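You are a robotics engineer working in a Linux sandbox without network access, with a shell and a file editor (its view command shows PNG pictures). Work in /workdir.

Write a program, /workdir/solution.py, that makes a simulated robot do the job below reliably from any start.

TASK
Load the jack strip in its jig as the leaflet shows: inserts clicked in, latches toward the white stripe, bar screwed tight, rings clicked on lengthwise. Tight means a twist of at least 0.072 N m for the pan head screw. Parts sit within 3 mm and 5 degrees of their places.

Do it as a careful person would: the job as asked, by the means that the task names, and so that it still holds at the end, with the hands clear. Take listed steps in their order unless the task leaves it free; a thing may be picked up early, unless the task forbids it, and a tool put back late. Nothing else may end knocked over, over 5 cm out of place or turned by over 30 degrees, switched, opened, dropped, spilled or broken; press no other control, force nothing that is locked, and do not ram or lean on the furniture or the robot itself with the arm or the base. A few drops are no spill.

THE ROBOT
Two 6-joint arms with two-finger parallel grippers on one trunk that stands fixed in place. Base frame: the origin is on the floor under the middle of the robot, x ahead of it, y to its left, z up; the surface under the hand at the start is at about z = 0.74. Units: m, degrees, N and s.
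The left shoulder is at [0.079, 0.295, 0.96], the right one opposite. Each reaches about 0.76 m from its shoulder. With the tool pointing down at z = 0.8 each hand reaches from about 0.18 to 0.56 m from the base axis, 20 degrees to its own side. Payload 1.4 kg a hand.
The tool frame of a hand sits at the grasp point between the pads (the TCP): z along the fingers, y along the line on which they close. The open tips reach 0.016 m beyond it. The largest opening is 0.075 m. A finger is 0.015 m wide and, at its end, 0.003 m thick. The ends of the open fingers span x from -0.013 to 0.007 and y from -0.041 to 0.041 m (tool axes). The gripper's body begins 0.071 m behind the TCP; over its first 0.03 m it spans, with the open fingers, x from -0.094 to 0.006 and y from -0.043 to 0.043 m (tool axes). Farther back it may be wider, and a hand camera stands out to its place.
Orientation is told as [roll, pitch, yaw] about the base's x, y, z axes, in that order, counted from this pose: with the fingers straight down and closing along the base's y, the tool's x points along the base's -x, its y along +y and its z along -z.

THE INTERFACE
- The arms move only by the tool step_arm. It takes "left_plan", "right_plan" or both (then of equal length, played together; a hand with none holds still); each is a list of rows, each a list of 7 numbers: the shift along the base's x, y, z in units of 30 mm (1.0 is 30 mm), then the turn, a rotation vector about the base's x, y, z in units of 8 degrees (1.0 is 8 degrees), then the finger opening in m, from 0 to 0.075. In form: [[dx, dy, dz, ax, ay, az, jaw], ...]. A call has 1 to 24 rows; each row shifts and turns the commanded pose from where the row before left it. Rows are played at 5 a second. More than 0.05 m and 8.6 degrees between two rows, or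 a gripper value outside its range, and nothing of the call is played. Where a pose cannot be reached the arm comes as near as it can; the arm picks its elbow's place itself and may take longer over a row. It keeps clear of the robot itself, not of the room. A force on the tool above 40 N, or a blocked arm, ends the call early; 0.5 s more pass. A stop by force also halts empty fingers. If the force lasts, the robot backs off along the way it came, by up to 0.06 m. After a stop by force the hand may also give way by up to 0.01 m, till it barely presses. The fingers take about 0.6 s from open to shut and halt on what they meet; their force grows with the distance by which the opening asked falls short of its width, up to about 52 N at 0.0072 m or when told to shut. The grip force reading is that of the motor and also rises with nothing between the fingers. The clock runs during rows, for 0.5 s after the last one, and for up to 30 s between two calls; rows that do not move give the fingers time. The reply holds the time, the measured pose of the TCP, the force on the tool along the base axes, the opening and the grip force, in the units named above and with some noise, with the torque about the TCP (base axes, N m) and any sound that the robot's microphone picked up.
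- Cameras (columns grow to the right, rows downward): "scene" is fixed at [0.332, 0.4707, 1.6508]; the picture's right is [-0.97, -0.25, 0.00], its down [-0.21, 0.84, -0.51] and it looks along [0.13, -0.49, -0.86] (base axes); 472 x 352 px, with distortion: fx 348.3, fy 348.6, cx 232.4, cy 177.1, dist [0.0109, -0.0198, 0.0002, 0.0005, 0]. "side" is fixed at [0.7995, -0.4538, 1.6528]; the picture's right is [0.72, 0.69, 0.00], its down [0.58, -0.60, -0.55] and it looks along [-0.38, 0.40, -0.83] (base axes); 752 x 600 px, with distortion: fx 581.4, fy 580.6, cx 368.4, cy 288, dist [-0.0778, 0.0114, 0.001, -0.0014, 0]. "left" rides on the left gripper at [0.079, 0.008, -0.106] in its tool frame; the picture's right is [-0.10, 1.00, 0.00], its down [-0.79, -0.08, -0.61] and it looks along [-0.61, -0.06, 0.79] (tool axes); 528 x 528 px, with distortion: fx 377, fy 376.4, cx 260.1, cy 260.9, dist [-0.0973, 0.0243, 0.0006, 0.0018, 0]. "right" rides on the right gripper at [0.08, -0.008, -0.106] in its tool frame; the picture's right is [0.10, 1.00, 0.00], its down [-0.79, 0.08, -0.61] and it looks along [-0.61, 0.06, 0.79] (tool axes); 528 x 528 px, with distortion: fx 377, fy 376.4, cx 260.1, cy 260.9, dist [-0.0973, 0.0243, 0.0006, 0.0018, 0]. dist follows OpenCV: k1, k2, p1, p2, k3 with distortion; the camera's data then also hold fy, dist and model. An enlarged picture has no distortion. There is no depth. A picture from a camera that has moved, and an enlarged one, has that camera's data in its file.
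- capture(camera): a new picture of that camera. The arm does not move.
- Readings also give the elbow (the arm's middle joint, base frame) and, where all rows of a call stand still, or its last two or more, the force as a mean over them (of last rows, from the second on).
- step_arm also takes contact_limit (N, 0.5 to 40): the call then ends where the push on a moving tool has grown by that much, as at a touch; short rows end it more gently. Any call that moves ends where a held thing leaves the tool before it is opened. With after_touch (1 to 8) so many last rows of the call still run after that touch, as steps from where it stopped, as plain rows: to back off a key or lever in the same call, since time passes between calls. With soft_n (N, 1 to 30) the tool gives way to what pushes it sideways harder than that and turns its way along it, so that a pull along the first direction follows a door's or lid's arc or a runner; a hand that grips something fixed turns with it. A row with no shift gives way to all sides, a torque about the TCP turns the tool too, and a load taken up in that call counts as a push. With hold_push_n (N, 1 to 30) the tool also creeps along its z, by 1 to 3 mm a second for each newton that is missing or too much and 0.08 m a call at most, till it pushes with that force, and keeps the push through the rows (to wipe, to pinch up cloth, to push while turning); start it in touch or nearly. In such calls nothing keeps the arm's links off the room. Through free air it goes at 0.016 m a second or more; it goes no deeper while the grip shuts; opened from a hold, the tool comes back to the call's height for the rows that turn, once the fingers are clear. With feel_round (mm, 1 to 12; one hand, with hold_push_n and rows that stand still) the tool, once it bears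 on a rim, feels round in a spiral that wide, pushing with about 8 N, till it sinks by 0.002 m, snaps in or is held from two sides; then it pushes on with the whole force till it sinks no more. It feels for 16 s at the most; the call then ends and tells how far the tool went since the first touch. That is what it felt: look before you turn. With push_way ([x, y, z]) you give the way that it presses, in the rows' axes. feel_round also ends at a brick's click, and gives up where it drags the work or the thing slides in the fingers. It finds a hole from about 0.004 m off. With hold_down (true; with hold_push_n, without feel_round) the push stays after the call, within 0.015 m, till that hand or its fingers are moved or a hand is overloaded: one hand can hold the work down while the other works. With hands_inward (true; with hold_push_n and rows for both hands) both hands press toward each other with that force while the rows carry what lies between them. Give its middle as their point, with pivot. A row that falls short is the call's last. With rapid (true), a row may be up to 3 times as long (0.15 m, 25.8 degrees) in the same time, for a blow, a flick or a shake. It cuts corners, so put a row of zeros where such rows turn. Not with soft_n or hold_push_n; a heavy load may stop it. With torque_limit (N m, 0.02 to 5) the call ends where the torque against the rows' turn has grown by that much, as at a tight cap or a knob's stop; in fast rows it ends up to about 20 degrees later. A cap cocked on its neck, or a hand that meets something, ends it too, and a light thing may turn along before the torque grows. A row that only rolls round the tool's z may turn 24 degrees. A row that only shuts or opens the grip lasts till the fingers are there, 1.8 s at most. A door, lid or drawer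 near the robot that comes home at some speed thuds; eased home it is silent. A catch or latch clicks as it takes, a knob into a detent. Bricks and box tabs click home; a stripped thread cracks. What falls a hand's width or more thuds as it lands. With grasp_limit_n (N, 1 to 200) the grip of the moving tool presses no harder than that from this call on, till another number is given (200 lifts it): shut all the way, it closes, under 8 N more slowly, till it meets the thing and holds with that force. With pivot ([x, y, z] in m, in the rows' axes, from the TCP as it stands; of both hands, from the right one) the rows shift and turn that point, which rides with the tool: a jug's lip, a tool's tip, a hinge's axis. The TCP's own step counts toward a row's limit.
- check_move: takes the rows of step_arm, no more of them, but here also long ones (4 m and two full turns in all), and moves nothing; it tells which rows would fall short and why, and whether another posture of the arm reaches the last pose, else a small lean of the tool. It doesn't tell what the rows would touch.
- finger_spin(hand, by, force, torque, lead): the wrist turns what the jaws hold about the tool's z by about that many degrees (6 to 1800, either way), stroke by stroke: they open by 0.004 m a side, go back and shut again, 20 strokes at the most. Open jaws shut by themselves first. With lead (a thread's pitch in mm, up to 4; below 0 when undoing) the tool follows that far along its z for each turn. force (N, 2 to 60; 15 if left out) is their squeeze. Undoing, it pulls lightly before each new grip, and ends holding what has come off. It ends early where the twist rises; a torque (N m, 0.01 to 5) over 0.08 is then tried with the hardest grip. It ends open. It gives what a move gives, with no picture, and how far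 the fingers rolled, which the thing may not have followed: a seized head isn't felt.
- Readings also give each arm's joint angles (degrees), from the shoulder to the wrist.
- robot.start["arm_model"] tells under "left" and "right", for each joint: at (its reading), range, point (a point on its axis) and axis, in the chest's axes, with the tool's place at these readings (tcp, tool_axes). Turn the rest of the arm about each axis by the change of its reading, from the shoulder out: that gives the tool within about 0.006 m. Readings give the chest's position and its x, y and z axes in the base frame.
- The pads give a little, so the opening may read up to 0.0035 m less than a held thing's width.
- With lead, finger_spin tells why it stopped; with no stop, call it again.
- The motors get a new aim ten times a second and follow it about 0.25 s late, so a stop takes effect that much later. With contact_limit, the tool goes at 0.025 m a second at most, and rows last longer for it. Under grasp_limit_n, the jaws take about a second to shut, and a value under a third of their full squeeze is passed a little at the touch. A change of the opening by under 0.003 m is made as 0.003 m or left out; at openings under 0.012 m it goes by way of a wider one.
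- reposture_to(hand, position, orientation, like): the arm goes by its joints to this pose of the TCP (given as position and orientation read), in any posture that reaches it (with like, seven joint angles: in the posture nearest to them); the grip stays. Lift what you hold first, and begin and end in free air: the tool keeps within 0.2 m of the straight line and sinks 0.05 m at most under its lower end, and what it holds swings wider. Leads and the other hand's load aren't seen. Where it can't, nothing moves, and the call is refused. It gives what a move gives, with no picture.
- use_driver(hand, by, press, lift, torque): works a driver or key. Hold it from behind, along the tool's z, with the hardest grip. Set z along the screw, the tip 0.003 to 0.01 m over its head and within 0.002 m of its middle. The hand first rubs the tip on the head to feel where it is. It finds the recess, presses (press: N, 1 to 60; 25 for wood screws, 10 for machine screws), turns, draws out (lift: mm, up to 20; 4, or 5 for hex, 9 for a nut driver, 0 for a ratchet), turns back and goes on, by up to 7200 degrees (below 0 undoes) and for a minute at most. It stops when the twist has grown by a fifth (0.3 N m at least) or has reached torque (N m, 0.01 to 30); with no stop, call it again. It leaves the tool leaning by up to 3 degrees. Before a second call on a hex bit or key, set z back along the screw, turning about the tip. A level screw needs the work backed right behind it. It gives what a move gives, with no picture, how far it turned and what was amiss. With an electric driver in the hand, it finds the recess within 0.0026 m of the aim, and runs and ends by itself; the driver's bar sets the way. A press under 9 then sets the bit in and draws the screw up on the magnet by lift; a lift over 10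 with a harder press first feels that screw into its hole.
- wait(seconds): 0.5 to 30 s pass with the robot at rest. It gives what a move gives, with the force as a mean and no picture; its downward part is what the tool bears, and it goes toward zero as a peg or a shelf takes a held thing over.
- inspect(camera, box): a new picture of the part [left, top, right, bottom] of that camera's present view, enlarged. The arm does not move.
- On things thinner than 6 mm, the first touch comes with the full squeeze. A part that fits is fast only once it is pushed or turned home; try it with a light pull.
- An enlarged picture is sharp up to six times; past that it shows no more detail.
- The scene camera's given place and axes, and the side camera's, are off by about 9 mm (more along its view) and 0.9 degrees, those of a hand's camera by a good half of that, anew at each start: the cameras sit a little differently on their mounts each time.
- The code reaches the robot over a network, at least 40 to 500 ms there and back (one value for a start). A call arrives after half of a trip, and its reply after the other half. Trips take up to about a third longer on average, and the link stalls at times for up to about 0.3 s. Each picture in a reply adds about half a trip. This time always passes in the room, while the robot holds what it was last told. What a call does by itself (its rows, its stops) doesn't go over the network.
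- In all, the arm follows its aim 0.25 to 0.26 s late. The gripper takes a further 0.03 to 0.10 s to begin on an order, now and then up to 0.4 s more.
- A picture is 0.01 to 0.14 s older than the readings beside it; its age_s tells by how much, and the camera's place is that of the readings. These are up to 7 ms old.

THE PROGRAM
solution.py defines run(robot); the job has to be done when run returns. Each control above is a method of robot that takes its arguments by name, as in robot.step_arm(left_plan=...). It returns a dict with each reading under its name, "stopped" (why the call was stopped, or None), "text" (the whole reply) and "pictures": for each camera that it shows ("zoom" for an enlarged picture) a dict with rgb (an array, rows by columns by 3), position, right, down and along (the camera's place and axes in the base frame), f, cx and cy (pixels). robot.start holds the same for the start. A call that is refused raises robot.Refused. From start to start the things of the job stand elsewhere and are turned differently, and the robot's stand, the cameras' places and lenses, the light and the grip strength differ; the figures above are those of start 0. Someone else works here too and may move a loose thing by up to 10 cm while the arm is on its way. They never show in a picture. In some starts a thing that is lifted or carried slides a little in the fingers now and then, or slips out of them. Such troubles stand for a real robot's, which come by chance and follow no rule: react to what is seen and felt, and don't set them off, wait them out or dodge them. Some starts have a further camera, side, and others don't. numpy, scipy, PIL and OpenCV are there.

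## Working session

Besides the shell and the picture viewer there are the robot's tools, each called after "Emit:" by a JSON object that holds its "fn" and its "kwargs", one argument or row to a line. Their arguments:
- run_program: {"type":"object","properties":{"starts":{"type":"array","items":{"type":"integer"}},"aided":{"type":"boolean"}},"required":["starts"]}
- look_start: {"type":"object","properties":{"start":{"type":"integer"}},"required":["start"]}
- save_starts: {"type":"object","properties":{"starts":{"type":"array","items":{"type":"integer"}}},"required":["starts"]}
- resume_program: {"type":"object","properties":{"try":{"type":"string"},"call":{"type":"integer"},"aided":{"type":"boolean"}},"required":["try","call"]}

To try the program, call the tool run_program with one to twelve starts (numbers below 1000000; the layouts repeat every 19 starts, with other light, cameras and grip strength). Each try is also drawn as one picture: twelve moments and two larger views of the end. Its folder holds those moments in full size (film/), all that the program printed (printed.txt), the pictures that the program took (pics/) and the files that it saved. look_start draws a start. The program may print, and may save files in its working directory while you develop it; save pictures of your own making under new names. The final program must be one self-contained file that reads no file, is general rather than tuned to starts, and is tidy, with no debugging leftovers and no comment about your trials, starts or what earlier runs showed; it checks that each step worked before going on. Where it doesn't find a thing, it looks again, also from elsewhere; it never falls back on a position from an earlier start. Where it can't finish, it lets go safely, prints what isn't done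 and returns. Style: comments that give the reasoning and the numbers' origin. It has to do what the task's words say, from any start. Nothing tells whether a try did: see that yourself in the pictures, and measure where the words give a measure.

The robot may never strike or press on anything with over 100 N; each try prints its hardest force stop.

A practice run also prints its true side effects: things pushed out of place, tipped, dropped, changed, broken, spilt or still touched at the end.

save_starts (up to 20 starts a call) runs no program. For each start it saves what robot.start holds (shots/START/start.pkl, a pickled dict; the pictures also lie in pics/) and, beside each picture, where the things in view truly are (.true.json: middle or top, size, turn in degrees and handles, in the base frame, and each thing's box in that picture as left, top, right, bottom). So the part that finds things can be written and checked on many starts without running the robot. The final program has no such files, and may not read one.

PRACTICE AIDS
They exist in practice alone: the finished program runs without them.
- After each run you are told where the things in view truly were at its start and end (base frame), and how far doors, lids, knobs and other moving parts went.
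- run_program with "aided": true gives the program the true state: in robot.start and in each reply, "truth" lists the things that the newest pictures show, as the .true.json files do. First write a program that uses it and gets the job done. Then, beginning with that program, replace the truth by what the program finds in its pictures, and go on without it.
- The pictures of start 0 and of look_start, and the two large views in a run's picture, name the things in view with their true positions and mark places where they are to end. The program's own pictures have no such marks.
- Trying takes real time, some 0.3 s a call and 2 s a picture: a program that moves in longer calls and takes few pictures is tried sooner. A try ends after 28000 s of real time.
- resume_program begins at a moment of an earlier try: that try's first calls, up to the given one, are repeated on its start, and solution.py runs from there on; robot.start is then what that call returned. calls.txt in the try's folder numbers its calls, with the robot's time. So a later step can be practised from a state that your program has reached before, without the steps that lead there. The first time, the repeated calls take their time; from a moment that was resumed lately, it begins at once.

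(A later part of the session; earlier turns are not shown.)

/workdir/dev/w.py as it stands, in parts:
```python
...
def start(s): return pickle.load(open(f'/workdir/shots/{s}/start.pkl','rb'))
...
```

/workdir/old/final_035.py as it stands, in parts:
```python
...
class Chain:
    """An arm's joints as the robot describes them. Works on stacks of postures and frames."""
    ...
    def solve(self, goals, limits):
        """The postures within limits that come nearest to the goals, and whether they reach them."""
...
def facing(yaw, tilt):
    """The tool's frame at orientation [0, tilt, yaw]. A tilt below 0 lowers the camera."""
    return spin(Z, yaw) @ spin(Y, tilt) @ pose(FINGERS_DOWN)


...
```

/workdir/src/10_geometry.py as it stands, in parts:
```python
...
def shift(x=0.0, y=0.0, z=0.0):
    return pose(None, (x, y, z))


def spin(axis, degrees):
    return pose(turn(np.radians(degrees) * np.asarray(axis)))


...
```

```bash
cd /workdir && sed -n 1,400p src/40_vision.py; cat dev/w.py | head -80; ls runs | tail -5; ls runs/036* | head
```

```text
# ---------------------------------------------------------------------------
# Fitting shapes to pictures by their edges
# ---------------------------------------------------------------------------

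def tones(rgb):
    """Log brightness and two log colour ratios: differences in them survive a change of light."""
    r, g, b = np.moveaxis(np.log(np.asarray(rgb, np.float32) + 20), -1, 0)   # 20 tames dark grain
    return np.stack([(r + g + b) / 3, r - g, (r + g) / 2 - b], -1).astype(np.float32)


PAINT_TONES = tones(list(COLOURS.values()))


class Picture:
    """A picture without distortion, its camera's frame, and the (shape, frame) of what blocks its view."""

    def __init__(self, data, camera, blinds=()):
        self.rgb, self.f = data["rgb"], data["f"]
        self.centre = np.array([data["cx"], data["cy"]])
        self.size = np.array(self.rgb.shape[1::-1])
        self.tones = tones(cv2.GaussianBlur(self.rgb.astype(np.float32), (0, 0), 0.7))
        self.camera, self.blinds = camera, list(blinds)

    @property
    def eye(self):
        return self.camera[:3, 3]

    def pixels(self, points):
        seen = carry(inverse(self.camera), points)
        return seen[..., :2] / np.maximum(seen[..., 2:], 1e-3) * self.f + self.centre

    def span(self, point, length):
        """How many pixels a length covers at a point."""
        return length * self.f / np.linalg.norm(point - self.eye)

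    def holds(self, pixels):
        return (pixels > 3).all(-1) & (pixels < self.size - 4).all(-1)

    def rays(self, pixels):
        flat = (np.asarray(pixels, float) - self.centre) / self.f
        return unit(np.concatenate([flat, np.ones_like(flat[..., :1])], -1)) @ self.camera[:3, :3].T

    def places(self, pixels, height):
        """Where the rays through pixels cross a level plane."""
        rays = self.rays(pixels)
        return self.eye + rays * (height - self.eye[2]) / np.minimum(rays[..., 2:], -1e-3)

    def sample(self, pixels):
        return cv2.remap(self.tones, pixels.astype(np.float32), None, cv2.INTER_LINEAR,
                         borderMode=cv2.BORDER_REPLICATE)


def cast_all(things, origin, rays):
    """Distance, paint and normal where rays first meet any of the (shape, frame) things."""
    distance, paint, normal = np.full(len(rays), 9.0), np.zeros(len(rays), int), np.zeros((len(rays), 3))
    for shape, frame in things:
        d, p, n = shape.cast(carry(inverse(frame), origin), rays @ frame[:3, :3])
        first = d < distance
        distance[first], paint[first], normal[first] = d[first], p[first], n[first]
    return distance, paint, normal


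class Outline:
    """Points on those edges of a shape that a picture should show, given what else is in view."""

    def __init__(self, picture, shape, frame, others=(), spacing=5.0):
        ends = picture.pixels(carry(frame, shape.edges))
        counts = np.minimum(np.linalg.norm(ends[:, 1] - ends[:, 0], axis=1) / spacing + 0.6, 600).astype(int)
        edge = np.repeat(np.arange(len(counts)), counts)
        share = (np.arange(len(edge)) - (np.cumsum(counts) - counts)[edge] + 0.5) / counts[edge]
        points = shape.edges[edge, 0] + share[:, None] * (shape.edges[edge, 1] - shape.edges[edge, 0])
        seen = carry(frame, points)
        pixels = picture.pixels(seen)
        inside = picture.holds(pixels)
        edge, points, seen, pixels = edge[inside], points[inside], seen[inside], pixels[inside]
        ahead = seen + 1e-4 * unit(shape.edges[edge, 1] - shape.edges[edge, 0]) @ frame[:3, :3].T
        across = unit(picture.pixels(ahead) - pixels)[:, ::-1] * (1, -1)
        # One ray at the point tells whether it is hidden, one to each side what meets there.
        rays = picture.rays(np.vstack([pixels, pixels - 0.4 * across, pixels + 0.4 * across]))
        distance, paint, normal = cast_all([(shape, frame), *others, *picture.blinds], picture.eye, rays)
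        distance, paint, normal = distance.reshape(3, -1), paint.reshape(3, -1), normal.reshape(3, -1, 3)
        border = paint[1] != paint[2]
        crease = (normal[1] * normal[2]).sum(1) < 0.8
        keep = (distance[0] > np.linalg.norm(seen - picture.eye, axis=1) - 0.1 * MM) & (border | crease)
        keep &= (paint != PAINTS.index("unknown")).all(0)
        self.points, self.pixels, self.across = points[keep], pixels[keep], across[keep]
        # A mirroring face may be lighter or darker than its neighbour, but is hardly ever the same.
        shiny, white, steel, table = ((paint[1:, keep] == PAINTS.index(name)).any(0)
                                      for name in ("shiny", "white", "steel", "table"))
        self.border = border[keep] | shiny
        self.either_way = shiny | (table & (white | steel))   # in shadow these two are darker than the table
        self.edge = edge[keep]  #DEV
        self.change = unit(PAINT_TONES[paint[2, keep]] - PAINT_TONES[paint[1, keep]])

    def evidence(self, slopes, chosen=slice(None)):
        """From 0 to 1: how much colour slopes across the outline (chosen points x places x 3) look like it."""
        strength = np.linalg.norm(slopes, axis=-1)
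        agreement = np.einsum("npc,nc->np", slopes, self.change[chosen]) / (strength + 1e-6)
        # A crease shows only as the light happens to fall, so it counts less than a change of colour.
        weight = np.where(self.border[chosen, None], np.clip(0.25 + 1.25 * agreement, 0, 1),
                          0.5 * (slopes[..., 0] / (strength + 1e-6)) ** 2)
        return np.maximum(weight, self.either_way[chosen, None]) * strength / (strength + 0.12)

    def matches(self, picture, moves, stride):
        """The mean evidence on the colour borders for each of some moves, which lie about stride pixels apart."""
        chosen = np.flatnonzero(self.border)
        chosen = chosen[np.linspace(0, len(chosen) - 1, min(len(chosen), 250)).astype(int)]
        soft = cv2.GaussianBlur(picture.tones, (0, 0), 0.5 * stride)
        places = self.pixels[chosen, None] + moves
        side = stride * self.across[chosen, None]
        before, after = (cv2.remap(soft, (places + k * side).astype(np.float32), None, cv2.INTER_LINEAR,
                                   borderMode=cv2.BORDER_REPLICATE) for k in (-1, 1))
        return self.evidence(after - before, chosen).mean(0)

    def profiles(self, picture, reach):
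        """Offsets in pixels across the outline, and the evidence for an edge at each."""
        offsets = np.arange(-reach - 1, reach + 1.01, 0.5)
        line = self.pixels[:, None] + offsets[:, None] * self.across[:, None]
        along = (self.across[:, ::-1] * (1, -1))[:, None]
        values = sum(picture.sample(line + k * along) for k in (-1.5, 0, 1.5)) / 3
        slopes = values[:, 4:] - values[:, :-4]
        # Only the crest of a slope is an edge: without this a strong edge would be several pixels wide.
        strength = np.linalg.norm(slopes, axis=-1)
        crest = strength / (cv2.dilate(strength, np.ones((1, 7), np.uint8)) + 1e-6)
        return offsets[2:-2], self.evidence(slopes) * crest ** 6


class Fit:
    """The frame near a guess at which a shape's edges lie on those of a picture.

    loose holds the guess's standard deviations along and about the world's axes, or is their
    covariance. score is the mean evidence on the colour borders, weight the inverse covariance
    that the picture alone gives.
    """

    def __init__(self, picture, shape, guess, loose, others=(), reaches=(10, 4), start=None):
        self.frame = guess if start is None else start
        self.score, self.weight = 0.0, np.zeros((6, 6))
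        for reach in reaches:
            self.outline = Outline(picture, shape, self.frame, others)
            if self.outline.border.sum() < 8:
                self.score = 0.0
                return
            self._settle(picture, guess, np.linalg.inv(loose if loose.ndim == 2 else np.diag(loose ** 2)), reach)

    def _settle(self, picture, guess, prior, reach):
        outline = self.outline
        offsets, evidence = outline.profiles(picture, reach)
        # Each point is drawn to the edges near it; "near" narrows from round to round.
        for width in np.geomspace(reach / 2, 0.7, 12):
            now = ((picture.pixels(carry(self.frame, outline.points)) - outline.pixels) * outline.across).sum(1)
            nearness = np.exp(-0.5 * ((offsets - now[:, None]) / width) ** 2)
            pull = evidence ** 2 * nearness
            total = pull.sum(1) + 1e-9
            miss = pull @ offsets / total - now
            trust = total / (total + 0.3)
            seen = carry(inverse(picture.camera) @ self.frame, outline.points)
            slope = np.c_[outline.across, -(outline.across * seen[:, :2]).sum(1) / seen[:, 2]]
            slope = slope * (picture.f / seen[:, 2:]) @ picture.camera[:3, :3].T
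            jacobian = np.c_[slope, np.cross(outline.points @ self.frame[:3, :3].T, slope)]
            # Neighbouring points err together, so each counts as if it were good to 3 widths only.
            weighted = jacobian.T * trust / (3 * width) ** 2
            self.weight = weighted @ jacobian
            step = np.linalg.solve(self.weight + prior, weighted @ miss + prior @ gap(guess, self.frame))
            self.frame = stepped(self.frame, step)
        support = (evidence * np.exp(-0.5 * ((offsets - now[:, None]) / 1.2) ** 2)).max(1)
        self.score = support[outline.border].mean()


def slide(picture, shape, guess, reach, others=()):
    """The guess moved across the line of sight, by up to reach pixels, to where it matches best."""
    outline = Outline(picture, shape, guess, others, spacing=8.0)
    if outline.border.sum() < 8:
        return guess, 0.0
    stride = max(1.5, reach / 16)
    steps = np.arange(-(reach // stride), reach // stride + 1) * stride
    moves = np.array(list(itertools.product(steps, steps)))
    scores = outline.matches(picture, moves, stride)
    middle = outline.pixels[outline.border].mean(0)
    old, new = picture.rays([middle, middle + moves[scores.argmax()]])
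    distance = np.linalg.norm(carry(guess, outline.points[outline.border].mean(0)) - picture.eye)
    return shift(*(new - old) * distance) @ guess, scores.max()


def best_fit(picture, shape, guesses, reach, loose, others=(), tries=3):
    """The best fit near any of several rough guesses, each up to reach pixels off."""
    slid = sorted((slide(picture, shape, guess, reach, others) for guess in guesses), key=lambda pair: -pair[1])
    fits = [Fit(picture, shape, slide(picture, shape, guess, 16, others)[0], loose, others, (16, 8, 4))
            for guess, _ in slid[:tries]]
    return max(fits, key=lambda fit: fit.score)


def common_fit(pictures, shape, guesses, reach, others):
    """The mean score and the frame of the best fit to several pictures at once, for a thing that stands out too
    little in any one of them. The guesses may be reach (x, y, z) millimetres off."""
    moves, slid, fits = np.array(list(itertools.product(*(range(-mm, mm + 1) for mm in reach)))) * MM, [], []
    for guess in guesses:
        middle, scores = carry(guess, shape.middle), np.ones(len(moves))
        for picture in pictures:
            outline = Outline(picture, shape, guess, spacing=8.0)
            if outline.border.any():
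                pixels = picture.pixels(middle + moves) - picture.pixels(middle)
                scores *= outline.matches(picture, pixels, picture.span(middle, MM / 2))
        slid.append((scores.max(), shift(*moves[scores.argmax()]) @ guess))
    for _, frame in sorted(slid, key=lambda pair: -pair[0])[:16]:
        scores = []
        for mm, picture in itertools.product((1, 0.6, 0.3), pictures):
            fit = Fit(picture, shape, frame, spread(mm, 6 * mm), others, (8, 4))
            frame, scores = fit.frame, scores + [fit.score]
        fits.append((np.mean(scores[-len(pictures):]), frame))
    DEV['common'] = sorted(fits, key=lambda pair: -pair[0]), [round(f[0], 2) for f in fits]  #DEV
    return max(fits, key=lambda pair: pair[0])


import os;os.environ["OMP_NUM_THREADS"]="1";os.environ["OPENBLAS_NUM_THREADS"]="1"
import sys,glob
for f in sorted(glob.glob('/workdir/src/*.py')): exec(compile(open(f).read(),f,'exec'))
def start(s): return pickle.load(open(f'/workdir/shots/{s}/start.pkl','rb'))
def grid(ims,cols=2,out='/workdir/pics/m.png'):
    ims=list(ims)
    while len(ims)%cols: ims.append(np.zeros_like(ims[0]))
    cv2.imwrite(out,np.vstack([np.hstack(ims[i:i+cols]) for i in range(0,len(ims),cols)]))
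def overlay(pic,things,k=1,others=(),spacing=3,text='',gamma=.8):
    im=cv2.resize((255*(pic.rgb[:,:,::-1]/255)**gamma).astype(np.uint8),None,fx=k,fy=k,interpolation=cv2.INTER_CUBIC if k>1 else cv2.INTER_AREA)
    for i,(s,T) in enumerate(things):
        o=Outline(pic,s,T,[t for j,t in enumerate(things) if j!=i]+list(others),spacing=spacing/k)
        for p,b in zip(o.pixels,o.border):
            q=np.round((p+.5)*k-.5).astype(int); im[q[1],q[0]]=(255,0,255) if b else (255,255,0)
    im=np.ascontiguousarray(im[::-1,::-1]);cv2.putText(im,text,(3,14),0,.5,(0,255,255),1);return im
class Run:
    def __init__(s,name):
        s.dir=glob.glob(f'/workdir/runs/{name}')[0];s.D=pickle.load(open(s.dir+'/dev.pkl','rb'));s.fits=s.D['fits']
        s.files=sorted(glob.glob(s.dir+'/pics/*_zoom.png'),key=lambda f:int(os.path.basename(f).split('_')[0]))
        s.zooms=[i+1 for i,c in enumerate(s.D['calls']) if c[0]=='inspect']
    def rgb(s,call): return cv2.imread(s.files[s.zooms.index(call)])[:,:,::-1].copy()
    def pic(s,n,blind=True):
        p=s.D['pics'][n];q=Picture(dict(p['data'],rgb=s.rgb(p['call'])),p['camera'],[(make_hand(p['opening']),p['tool'])] if blind else []);q.number=n;q.tool=p['tool'];q.opening=p['opening'];return q
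    def draw(s,f,k=.7): return overlay(s.pic(f['pic'],f['kind']!='fingers'),[(SHAPES[f['kind']],f['frame'])],k,[(SHAPES[a],b) for a,b in f['others']],text='%s p%d %s %.2f'%(f['tag'],f['pic'],f['kind'],f['score']))
035_start96
035_start97
035_start98
035_start99
036_start96
calls.txt
film
film.png
printed.txt
solution.py
```

```bash
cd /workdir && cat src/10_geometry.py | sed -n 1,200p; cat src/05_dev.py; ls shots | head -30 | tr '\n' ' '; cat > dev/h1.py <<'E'
exec(open('/workdir/dev/w.py').read())
class R: pass
r=R(); r.start=start(0)
np.set_printoptions(precision=1,suppress=True,linewidth=200)
for side in ('left','right'):
    c=Chain(r.start,side); print(side,np.degrees(c.limits))
def slack(c,frames):
    a,ok=c.solve(np.array(frames),c.limits)
    s=np.minimum(a-c.limits[0],c.limits[1]-a).min(1)
    return np.where(ok,np.degrees(s),-90)
L=Chain(r.start,'left')
print('left; bar along x; roll about x (fingers toward -y positive)')
for yaw in (0,180):
  for p in ((0.3,0,0.88),(0.36,0,0.88),(0.42,0,0.88),(0.36,0,0.95),(0.42,0,0.95),(0.42,0,1.02)):
    print(yaw,p,slack(L,[shift(*p)@spin(X,-a)@facing(yaw+90*0,0) for a in (-45,0,30,45,60,75,90)]))
E
python3 dev/h1.py
```

```text
# ---------------------------------------------------------------------------
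# Poses (4 x 4 matrices, metres)
# ---------------------------------------------------------------------------

MM = 0.001
X, Y, Z = np.eye(3)
FINGERS_DOWN = np.diag([-1.0, 1.0, -1.0])   # tool axes at orientation [0, 0, 0]


def unit(v):
    return v / np.maximum(np.linalg.norm(v, axis=-1, keepdims=True), 1e-12)


def turn(vector):
    """Rotation matrix of a rotation vector."""
    return cv2.Rodrigues(np.asarray(vector, float))[0]


def turn_vector(matrix):
    return Rotation.from_matrix(matrix).as_rotvec()


def pose(rotation=None, position=(0, 0, 0)):
    out = np.eye(4)
    if rotation is not None:
        out[:3, :3] = rotation
    out[:3, 3] = position
    return out


def shift(x=0.0, y=0.0, z=0.0):
    return pose(None, (x, y, z))


def spin(axis, degrees):
    return pose(turn(np.radians(degrees) * np.asarray(axis)))


def inverse(frame):
    return pose(frame[:3, :3].T, -frame[:3, :3].T @ frame[:3, 3])


def carry(frame, points):
    return np.asarray(points) @ frame[:3, :3].T + frame[:3, 3]


def gap(goal, frame):
    """Shift and rotation vector, in the outer axes, that take frame to goal; also for stacks of frames."""
    rotation = goal[..., :3, :3] @ np.swapaxes(frame[..., :3, :3], -1, -2)
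    return np.concatenate([goal[..., :3, 3] - frame[..., :3, 3], turn_vector(rotation)], -1)


def stepped(frame, step):
    """The opposite of gap: frame after such a shift and rotation."""
    return pose(turn(step[3:]) @ frame[:3, :3], frame[:3, 3] + step[:3])


def angle_between(a, b):
    return np.degrees(np.arccos(np.clip(unit(a) @ unit(b), -1, 1)))


def lean(frame):
    return angle_between(frame[:3, 2], Z)


def heading(frame):
    return np.degrees(np.arctan2(frame[1, 0], frame[0, 0]))


def spread(mm, degrees):
    """Standard deviations of a pose; each part is one number or one for each axis."""
    return np.r_[np.broadcast_to(mm, 3) * MM, np.radians(np.broadcast_to(degrees, 3))]


import pickle, time  #DEV
np.set_printoptions(suppress=True, linewidth=250, precision=2)  #DEV
U = np.array([1e3, 1e3, 1e3, 57.3, 57.3, 57.3])  #DEV
DEV = dict(lines=[], pics=[], fits=[], calls=[], clock=0.0, echo=False, n=0)  #DEV
def log(*a):  #DEV
    line = '%6.1f c%d ' % (DEV['clock'], len(DEV['calls'])) + ' '.join('%.2f' % x if isinstance(x, float) else str(x) for x in a)  #DEV
    DEV['lines'].append(line)  #DEV
    if DEV['echo']: print(line)  #DEV
def trace(arm, rows, options):  #DEV
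    r = arm.reply  #DEV
    extra = [l for l in r['text'].split('\n') if not l.startswith(('left_', 'right_', 'chest', 'clock', 'left joints', 'right joints'))]  #DEV
    log('  mv', arm.side[0], rows, (arm.tool[:3, 3] * 1e3).round(1), 'lag', (gap(arm.reading, arm.command) * U).round(1), 'F', arm.force, 'T', r[arm.side + '_ft_torque'], 'jaw', arm.opening * 1e3, r[arm.side + '_grasp_force'], options or '', r['stopped'] or '', extra or '')  #DEV
def numbered(arm, data, picture):  #DEV
    picture.number = len(DEV['pics'])  #DEV
    DEV['pics'].append(dict(call=len(DEV['calls']), side=arm.side, data={k: v for k, v in data.items() if k != 'rgb'}, camera=picture.camera, tool=arm.tool, opening=arm.opening))  #DEV
    return picture  #DEV
def noted(tag, picture, kind, frame, score, others=(), **more):  #DEV
    DEV['fits'].append(dict(tag=tag, pic=picture.number, kind=kind, frame=frame, score=score, others=[(t.kind, t.frame) for t in others], **more))  #DEV
    log('  fit', tag, 'p%d' % picture.number, kind, (gap(frame, np.eye(4)) * U).round(1), float(score), *[v for k, v in more.items() if isinstance(v, (float, str))])  #DEV
class Recorder:  #DEV
    def __init__(s, robot): s.robot, s.start, s.Refused = robot, robot.start, robot.Refused  #DEV
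    def __getattr__(s, name):  #DEV
        def call(**k):  #DEV
            r = getattr(s.robot, name)(**k)  #DEV
            DEV['clock'] = r.get('clock') or DEV['clock']  #DEV
            DEV['calls'].append((name, k, dict(r, pictures={c: {a: b for a, b in p.items() if a != 'rgb'} for c, p in r.get('pictures', {}).items()})))  #DEV
            for t in r.get('truth') or []:  #DEV
                now = (t.get('centre'), t.get('yaw'), t.get('tilt'))  #DEV
                if (t['name'], str(now)) not in DEV.setdefault('told', set()): DEV['told'].add((t['name'], str(now))); log('  TRUE', t['name'], *now)  #DEV
            return r  #DEV
        return call  #DEV
    def save(s):  #DEV
        open('log.txt', 'w').write('\n'.join(DEV['lines']) + '\n')  #DEV
        pickle.dump(dict(DEV, start=s.start), open('dev.pkl', 'wb'))  #DEV
0 1 10 11 12 13 14 15 16 17 18 2 3 4 5 6 7 8 9 left [[-148.  -88.   29.  -88.    2. -118.]
 [ 173.  118.  175.   88.  178.  118.]]
right [[-148.  -88.   29.  -88.    2. -118.]
 [ 173.  118.  175.   88.  178.  118.]]
left; bar along x; roll about x (fingers toward -y positive)
0 (0.3, 0, 0.88) [-90.   25.2  58.2  51.5  38.6  27.9 -90. ]
0 (0.36, 0, 0.88) [-90.   18.   50.9  49.3  35.9  24.5 -90. ]
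0 (0.42, 0, 0.88) [-90.    3.2  41.4  47.9  34.1  22.1  10.5]
0 (0.36, 0, 0.95) [-90.    1.5  36.4  49.3  35.9  24.5  12.3]
0 (0.42, 0, 0.95) [-90.  -90.   26.9  44.1  34.1  22.1  16.3]
0 (0.42, 0, 1.02) [-90.  -90.    7.8  28.5  34.1  22.1  16.3]
180 (0.3, 0, 0.88) [-90. -90. -90. -90. -90.   8. -90.]
180 (0.36, 0, 0.88) [-90.  -90.  -90.  -90.  -90.    2.6 -90. ]
180 (0.42, 0, 0.88) [-90. -90. -90. -90. -90. -90. -90.]
180 (0.36, 0, 0.95) [-90.  -90.  -90.  -90.  -90.    2.6   0.3]
180 (0.42, 0, 0.95) [-90.  -90.  -90.  -90.  -90.  -90.    8.4]
180 (0.42, 0, 1.02) [-90.  -90.  -90.  -90.  -90.  -90.   20.9]
```

View /workdir/runs/036_start96/film.png

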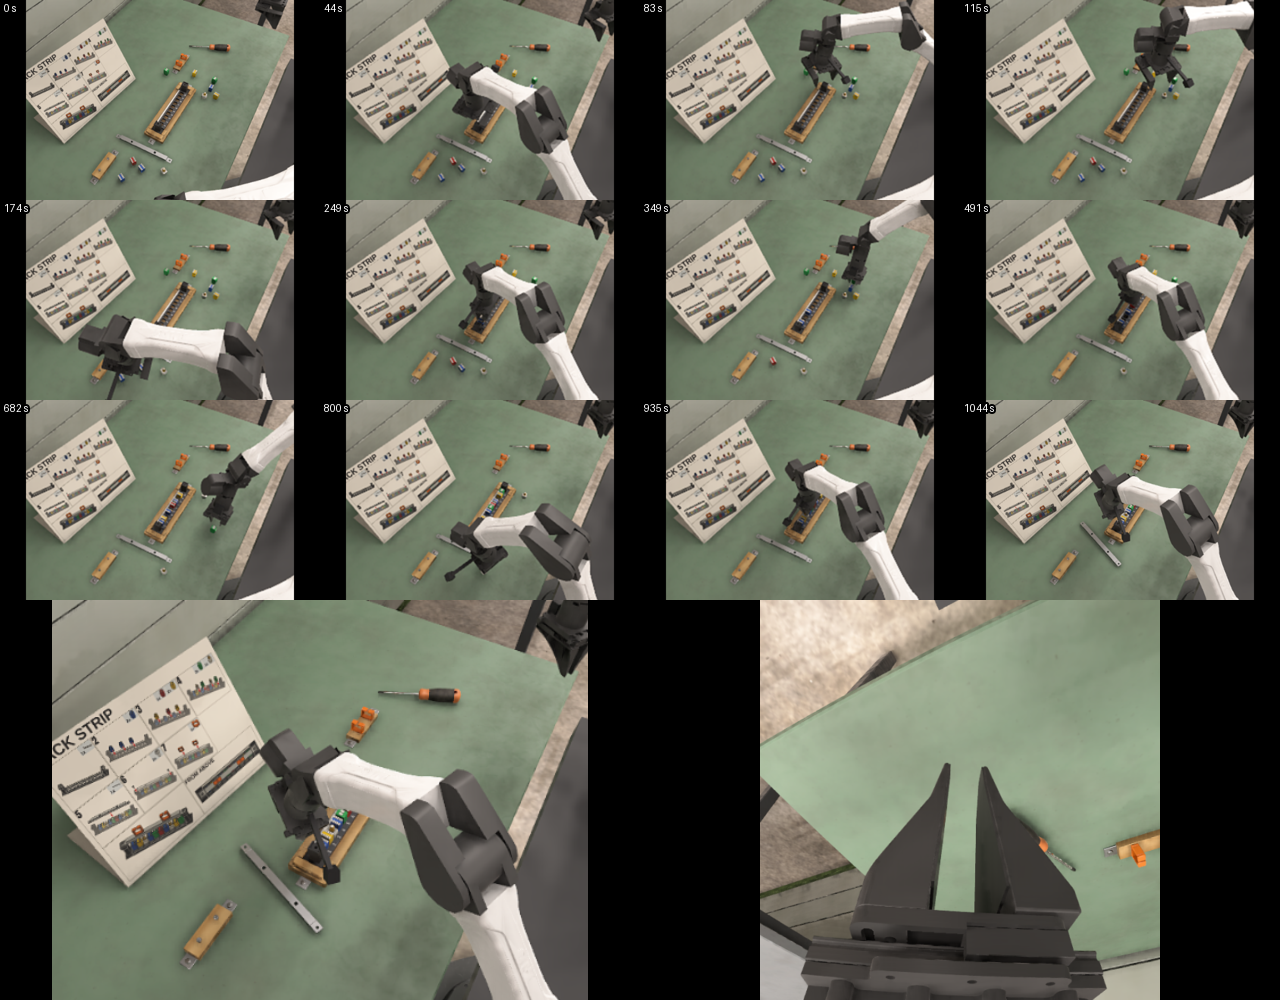

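```bash
cd /workdir && cat > dev/h1.py <<'E'
exec(open('/workdir/dev/w.py').read())
class R: pass
r=R(); r.start=start(0)
np.set_printoptions(precision=0,suppress=True,linewidth=200)
def slack(c,frames):
    a,ok=c.solve(np.array(frames),c.limits)
    s=np.minimum(a-c.limits[0],c.limits[1]-a).min(1)
    return np.where(ok,np.degrees(s),-90)
L=Chain(r.start,'left')
az=list(range(-150,61,15));print('azimuth of fingers',az)
for p in ((0.3,0,0.755),(0.34,0,0.755),(0.38,0,0.755),(0.34,-0.08,0.755),(0.34,0.08,0.755)):
  for roll in (55,68):
    for y in (90,-90):
        print(p,roll,y,slack(L,[shift(*p)@spin(Z,a)@spin(Y,-roll)@facing(y,0) for a in az]))
E
python3 dev/h1.py; python3 - <<'E'
import json,glob
t=json.load(open(glob.glob('/workdir/shots/1/pics/*scene.true.json')[0]))
for x in (t if isinstance(t,list) else t.get('things',t)): print(x)
E
sed -n 1,200p src/20_shapes.py | grep -n "def \|class " ; sed -n 1,60p src/00_head.py
```

```text
azimuth of fingers [-150, -135, -120, -105, -90, -75, -60, -45, -30, -15, 0, 15, 30, 45, 60]
(0.3, 0, 0.755) 55 90 [  7.  32.  33.  36.  43.  33.  21.  14.  14. -90. -90. -90. -90. -90. -90.]
(0.3, 0, 0.755) 55 -90 [-90. -90. -90. -90. -90.  12.  13.  20.  32.  42.  36.  33.  34.  10. -90.]
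(0.3, 0, 0.755) 68 90 [-90.  15.  20.  23.  32.   8. -90. -90. -90.   1. -90. -90. -90. -90. -90.]
(0.3, 0, 0.755) 68 -90 [-90. -90. -90. -90.   1. -90. -90. -90.   5.  28.  24.  20.  21. -90. -90.]
(0.34, 0, 0.755) 55 90 [-90.  19.  33.  35.  41.  42.  30.  21.  18.   3. -90. -90. -90. -90. -90.]
(0.34, 0, 0.755) 55 -90 [-90. -90. -90. -90. -90.   7.  20.  23.  33.  45.  39.  34.  33.  11. -90.]
(0.34, 0, 0.755) 68 90 [-90. -90.  20.  22.  30.  19.   2. -90. -90.   2. -90. -90. -90. -90. -90.]
(0.34, 0, 0.755) 68 -90 [-90. -90. -90. -90. -90. -90. -90. -90.   6.  24.  27.  21.  21. -90. -90.]
(0.38, 0, 0.755) 55 90 [-90. -90.  33.  34.  40.  50.  38.  28.  22.   8. -90. -90. -90. -90. -90.]
(0.38, 0, 0.755) 55 -90 [-90. -90. -90. -90. -90.   4.  18.  27.  35.  49.  42.  35.  33.  10. -90.]
(0.38, 0, 0.755) 68 90 [-90. -90.  21.  21.  29.  28.  11.   1. -90.   5. -90. -90. -90. -90. -90.]
(0.38, 0, 0.755) 68 -90 [-90. -90. -90. -90. -90.   8. -90. -90.   8.  24.  31.  22.  20. -90. -90.]
(0.34, -0.08, 0.755) 55 90 [-90.   3.  33.  38.  47.  47.  36.  25.  12. -90. -90. -90. -90. -90. -90.]
(0.34, -0.08, 0.755) 55 -90 [-90. -90. -90. -90. -90.  14.  27.  38.  49.  46.  37.  33. -90. -90. -90.]
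(0.34, -0.08, 0.755) 68 90 [-90. -90.  20.  27.  38.  22.  11.   6.   9.   4. -90. -90. -90. -90. -90.]
(0.34, -0.08, 0.755) 68 -90 [-90. -90. -90. -90.   7.   8.   6.  12.  24.  36.  25.  20. -90. -90. -90.]
(0.34, 0.08, 0.755) 55 90 [-90.  16.  35.  33.  36.  36.  26.  14.   6.  10. -90. -90. -90. -90. -90.]
(0.34, 0.08, 0.755) 55 -90 [-90. -90. -90. -90. -90. -90.   9.   6.  15.  27.  38.  35.  33.  35.  14.]
(0.34, 0.08, 0.755) 68 90 [-90. -90.  23.  20.  23.  27.   0. -90. -90. -90. -90. -90. -90. -90. -90.]
(0.34, 0.08, 0.755) 68 -90 [-90. -90. -90. -90. -90. -90. -90. -90. -90.   2.  29.  22.  20.  21. -90.]
{'name': 'cable support bar', 'centre': [0.518, 0.201, 0.746], 'size': [0.239, 0.016, 0.011], 'yaw': 3.0, 'tilt': 0, 'foot_top_z': [0.74, 0.751], 'box': [150, 243, 263, 267]}
{'name': 'blue data jack', 'centre': [0.475, 0.277, 0.755], 'size': [0.016, 0.021, 0.03], 'yaw': -111.0, 'tilt': 0, 'foot_top_z': [0.74, 0.77], 'box': [225, 272, 237, 288]}
{'name': 'yellow phone jack', 'centre': [0.374, -0.161, 0.755], 'size': [0.016, 0.021, 0.03], 'yaw': -98.0, 'tilt': 0, 'foot_top_z': [0.74, 0.77], 'box': [244, 138, 252, 150]}
{'name': 'white coax coupler', 'centre': [0.403, 0.245, 0.757], 'size': [0.016, 0.021, 0.034], 'yaw': -115.0, 'tilt': 0, 'foot_top_z': [0.74, 0.774], 'box': [258, 256, 271, 271]}
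{'name': 'blue data jack', 'centre': [0.411, -0.19, 0.755], 'size': [0.016, 0.021, 0.03], 'yaw': 4.0, 'tilt': 0, 'foot_top_z': [0.74, 0.77], 'box': [230, 132, 237, 144]}
{'name': 'green fiber coupler', 'centre': [0.415, -0.238, 0.756], 'size': [0.016, 0.021, 0.032], 'yaw': -100.0, 'tilt': 0, 'foot_top_z': [0.74, 0.772], 'box': [226, 123, 234, 136]}
{'name': 'red alarm jack', 'centre': [0.516, 0.27, 0.755], 'size': [0.016, 0.021, 0.03], 'yaw': 59.0, 'tilt': 0, 'foot_top_z': [0.74, 0.77], 'box': [204, 270, 217, 288]}
{'name': 'blue data jack', 'centre': [0.517, 0.343, 0.755], 'size': [0.016, 0.021, 0.03], 'yaw': -114.0, 'tilt': 0, 'foot_top_z': [0.74, 0.77], 'box': [206, 304, 219, 322]}
{'name': 'white coax coupler', 'centre': [0.419, -0.14, 0.757], 'size': [0.016, 0.021, 0.034], 'yaw': -69.0, 'tilt': 0, 'foot_top_z': [0.74, 0.774], 'box': [228, 144, 238, 157]}
{'name': 'yellow phone jack', 'centre': [0.511, -0.232, 0.755], 'size': [0.016, 0.021, 0.03], 'yaw': 4.0, 'tilt': 0, 'foot_top_z': [0.74, 0.77], 'box': [195, 127, 201, 139]}
{'name': 'green fiber coupler', 'centre': [0.627, -0.174, 0.756], 'size': [0.016, 0.021, 0.032], 'yaw': -97.0, 'tilt': 0, 'foot_top_z': [0.74, 0.772], 'box': [153, 141, 162, 153]}
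{'name': 'pan head screw', 'centre': [0.6, 0.36, 0.757], 'size': [0.009, 0.009, 0.014], 'yaw': -90.0, 'tilt': 0, 'foot_top_z': [0.75, 0.764], 'box': [164, 323, 170, 330]}
{'name': 'orange cable ring', 'centre': [0.6, -0.245, 0.762], 'size': [0.03, 0.012, 0.033], 'yaw': 0.0, 'tilt': 0, 'foot_top_z': [0.745, 0.778], 'box': [162, 125, 173, 135]}
{'name': 'pan head screw', 'centre': [0.6, 0.31, 0.757], 'size': [0.009, 0.009, 0.014], 'yaw': -90.0, 'tilt': 0, 'foot_top_z': [0.75, 0.764], 'box': [164, 298, 170, 304]}
{'name': 'orange cable ring', 'centre': [0.6, -0.295, 0.762], 'size': [0.03, 0.012, 0.033], 'yaw': 0.0, 'tilt': 0, 'foot_top_z': [0.745, 0.778], 'box': [162, 116, 173, 125]}
{'name': 'cross screwdriver', 'centre': [0.527, -0.436, 0.755], 'size': [0.204, 0.034, 0.031], 'yaw': 23.0, 'tilt': 0, 'foot_top_z': [0.74, 0.771], 'handles': [[0.475, -0.458, 0.755]], 'box': [162, 87, 218, 109]}
17:class Piece:
20:    def __init__(self, points, paint, edges=True):
35:    def cast(self, origin, rays):
44:class Lettering:
47:    def __init__(self, mask, corner, step):
60:    def cast(self, origin, rays):
68:class Shape:
69:    def __init__(self, pieces):
79:    def cloud(self, spacing):
83:    def cast(self, origin, rays):
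100:def block(xs, ys, zs, bevel=0.0):
107:def prism(outline, zs):
111:def lathe(profile, sides=16, at=(0, 0), phase=0.0):
117:def pierced(xs, ys, at, profile, paint, sides=16, phase=0.0):
"""Loads the jack strip as its leaflet shows: ten inserts, the bar, two screws, two rings.

The holes forgive about a millimetre, while the arms' readings are off by several. So everything is
measured by the hand cameras, by fitting the edges of each part's shape to enlarged pictures:

1. Each arm is calibrated on its own fingers and on the strip.
2. Both cameras sweep the bench for the parts and for what is in the way.
3. For each part a hand and a grip are chosen; a part that lies badly is set down and gripped anew.
4. The part is lined up over its place in pictures that show both, lowered, and pushed till it clicks.
   The screws are turned by the fingers till they resist and their heads no longer follow.

Each step is checked by sight, sound or grip, and is tried again if it did not work.
"""

import contextlib
import copy
import itertools

import cv2
import numpy as np
from scipy.optimize import least_squares
from scipy.spatial import ConvexHull
from scipy.spatial.transform import Rotation
```

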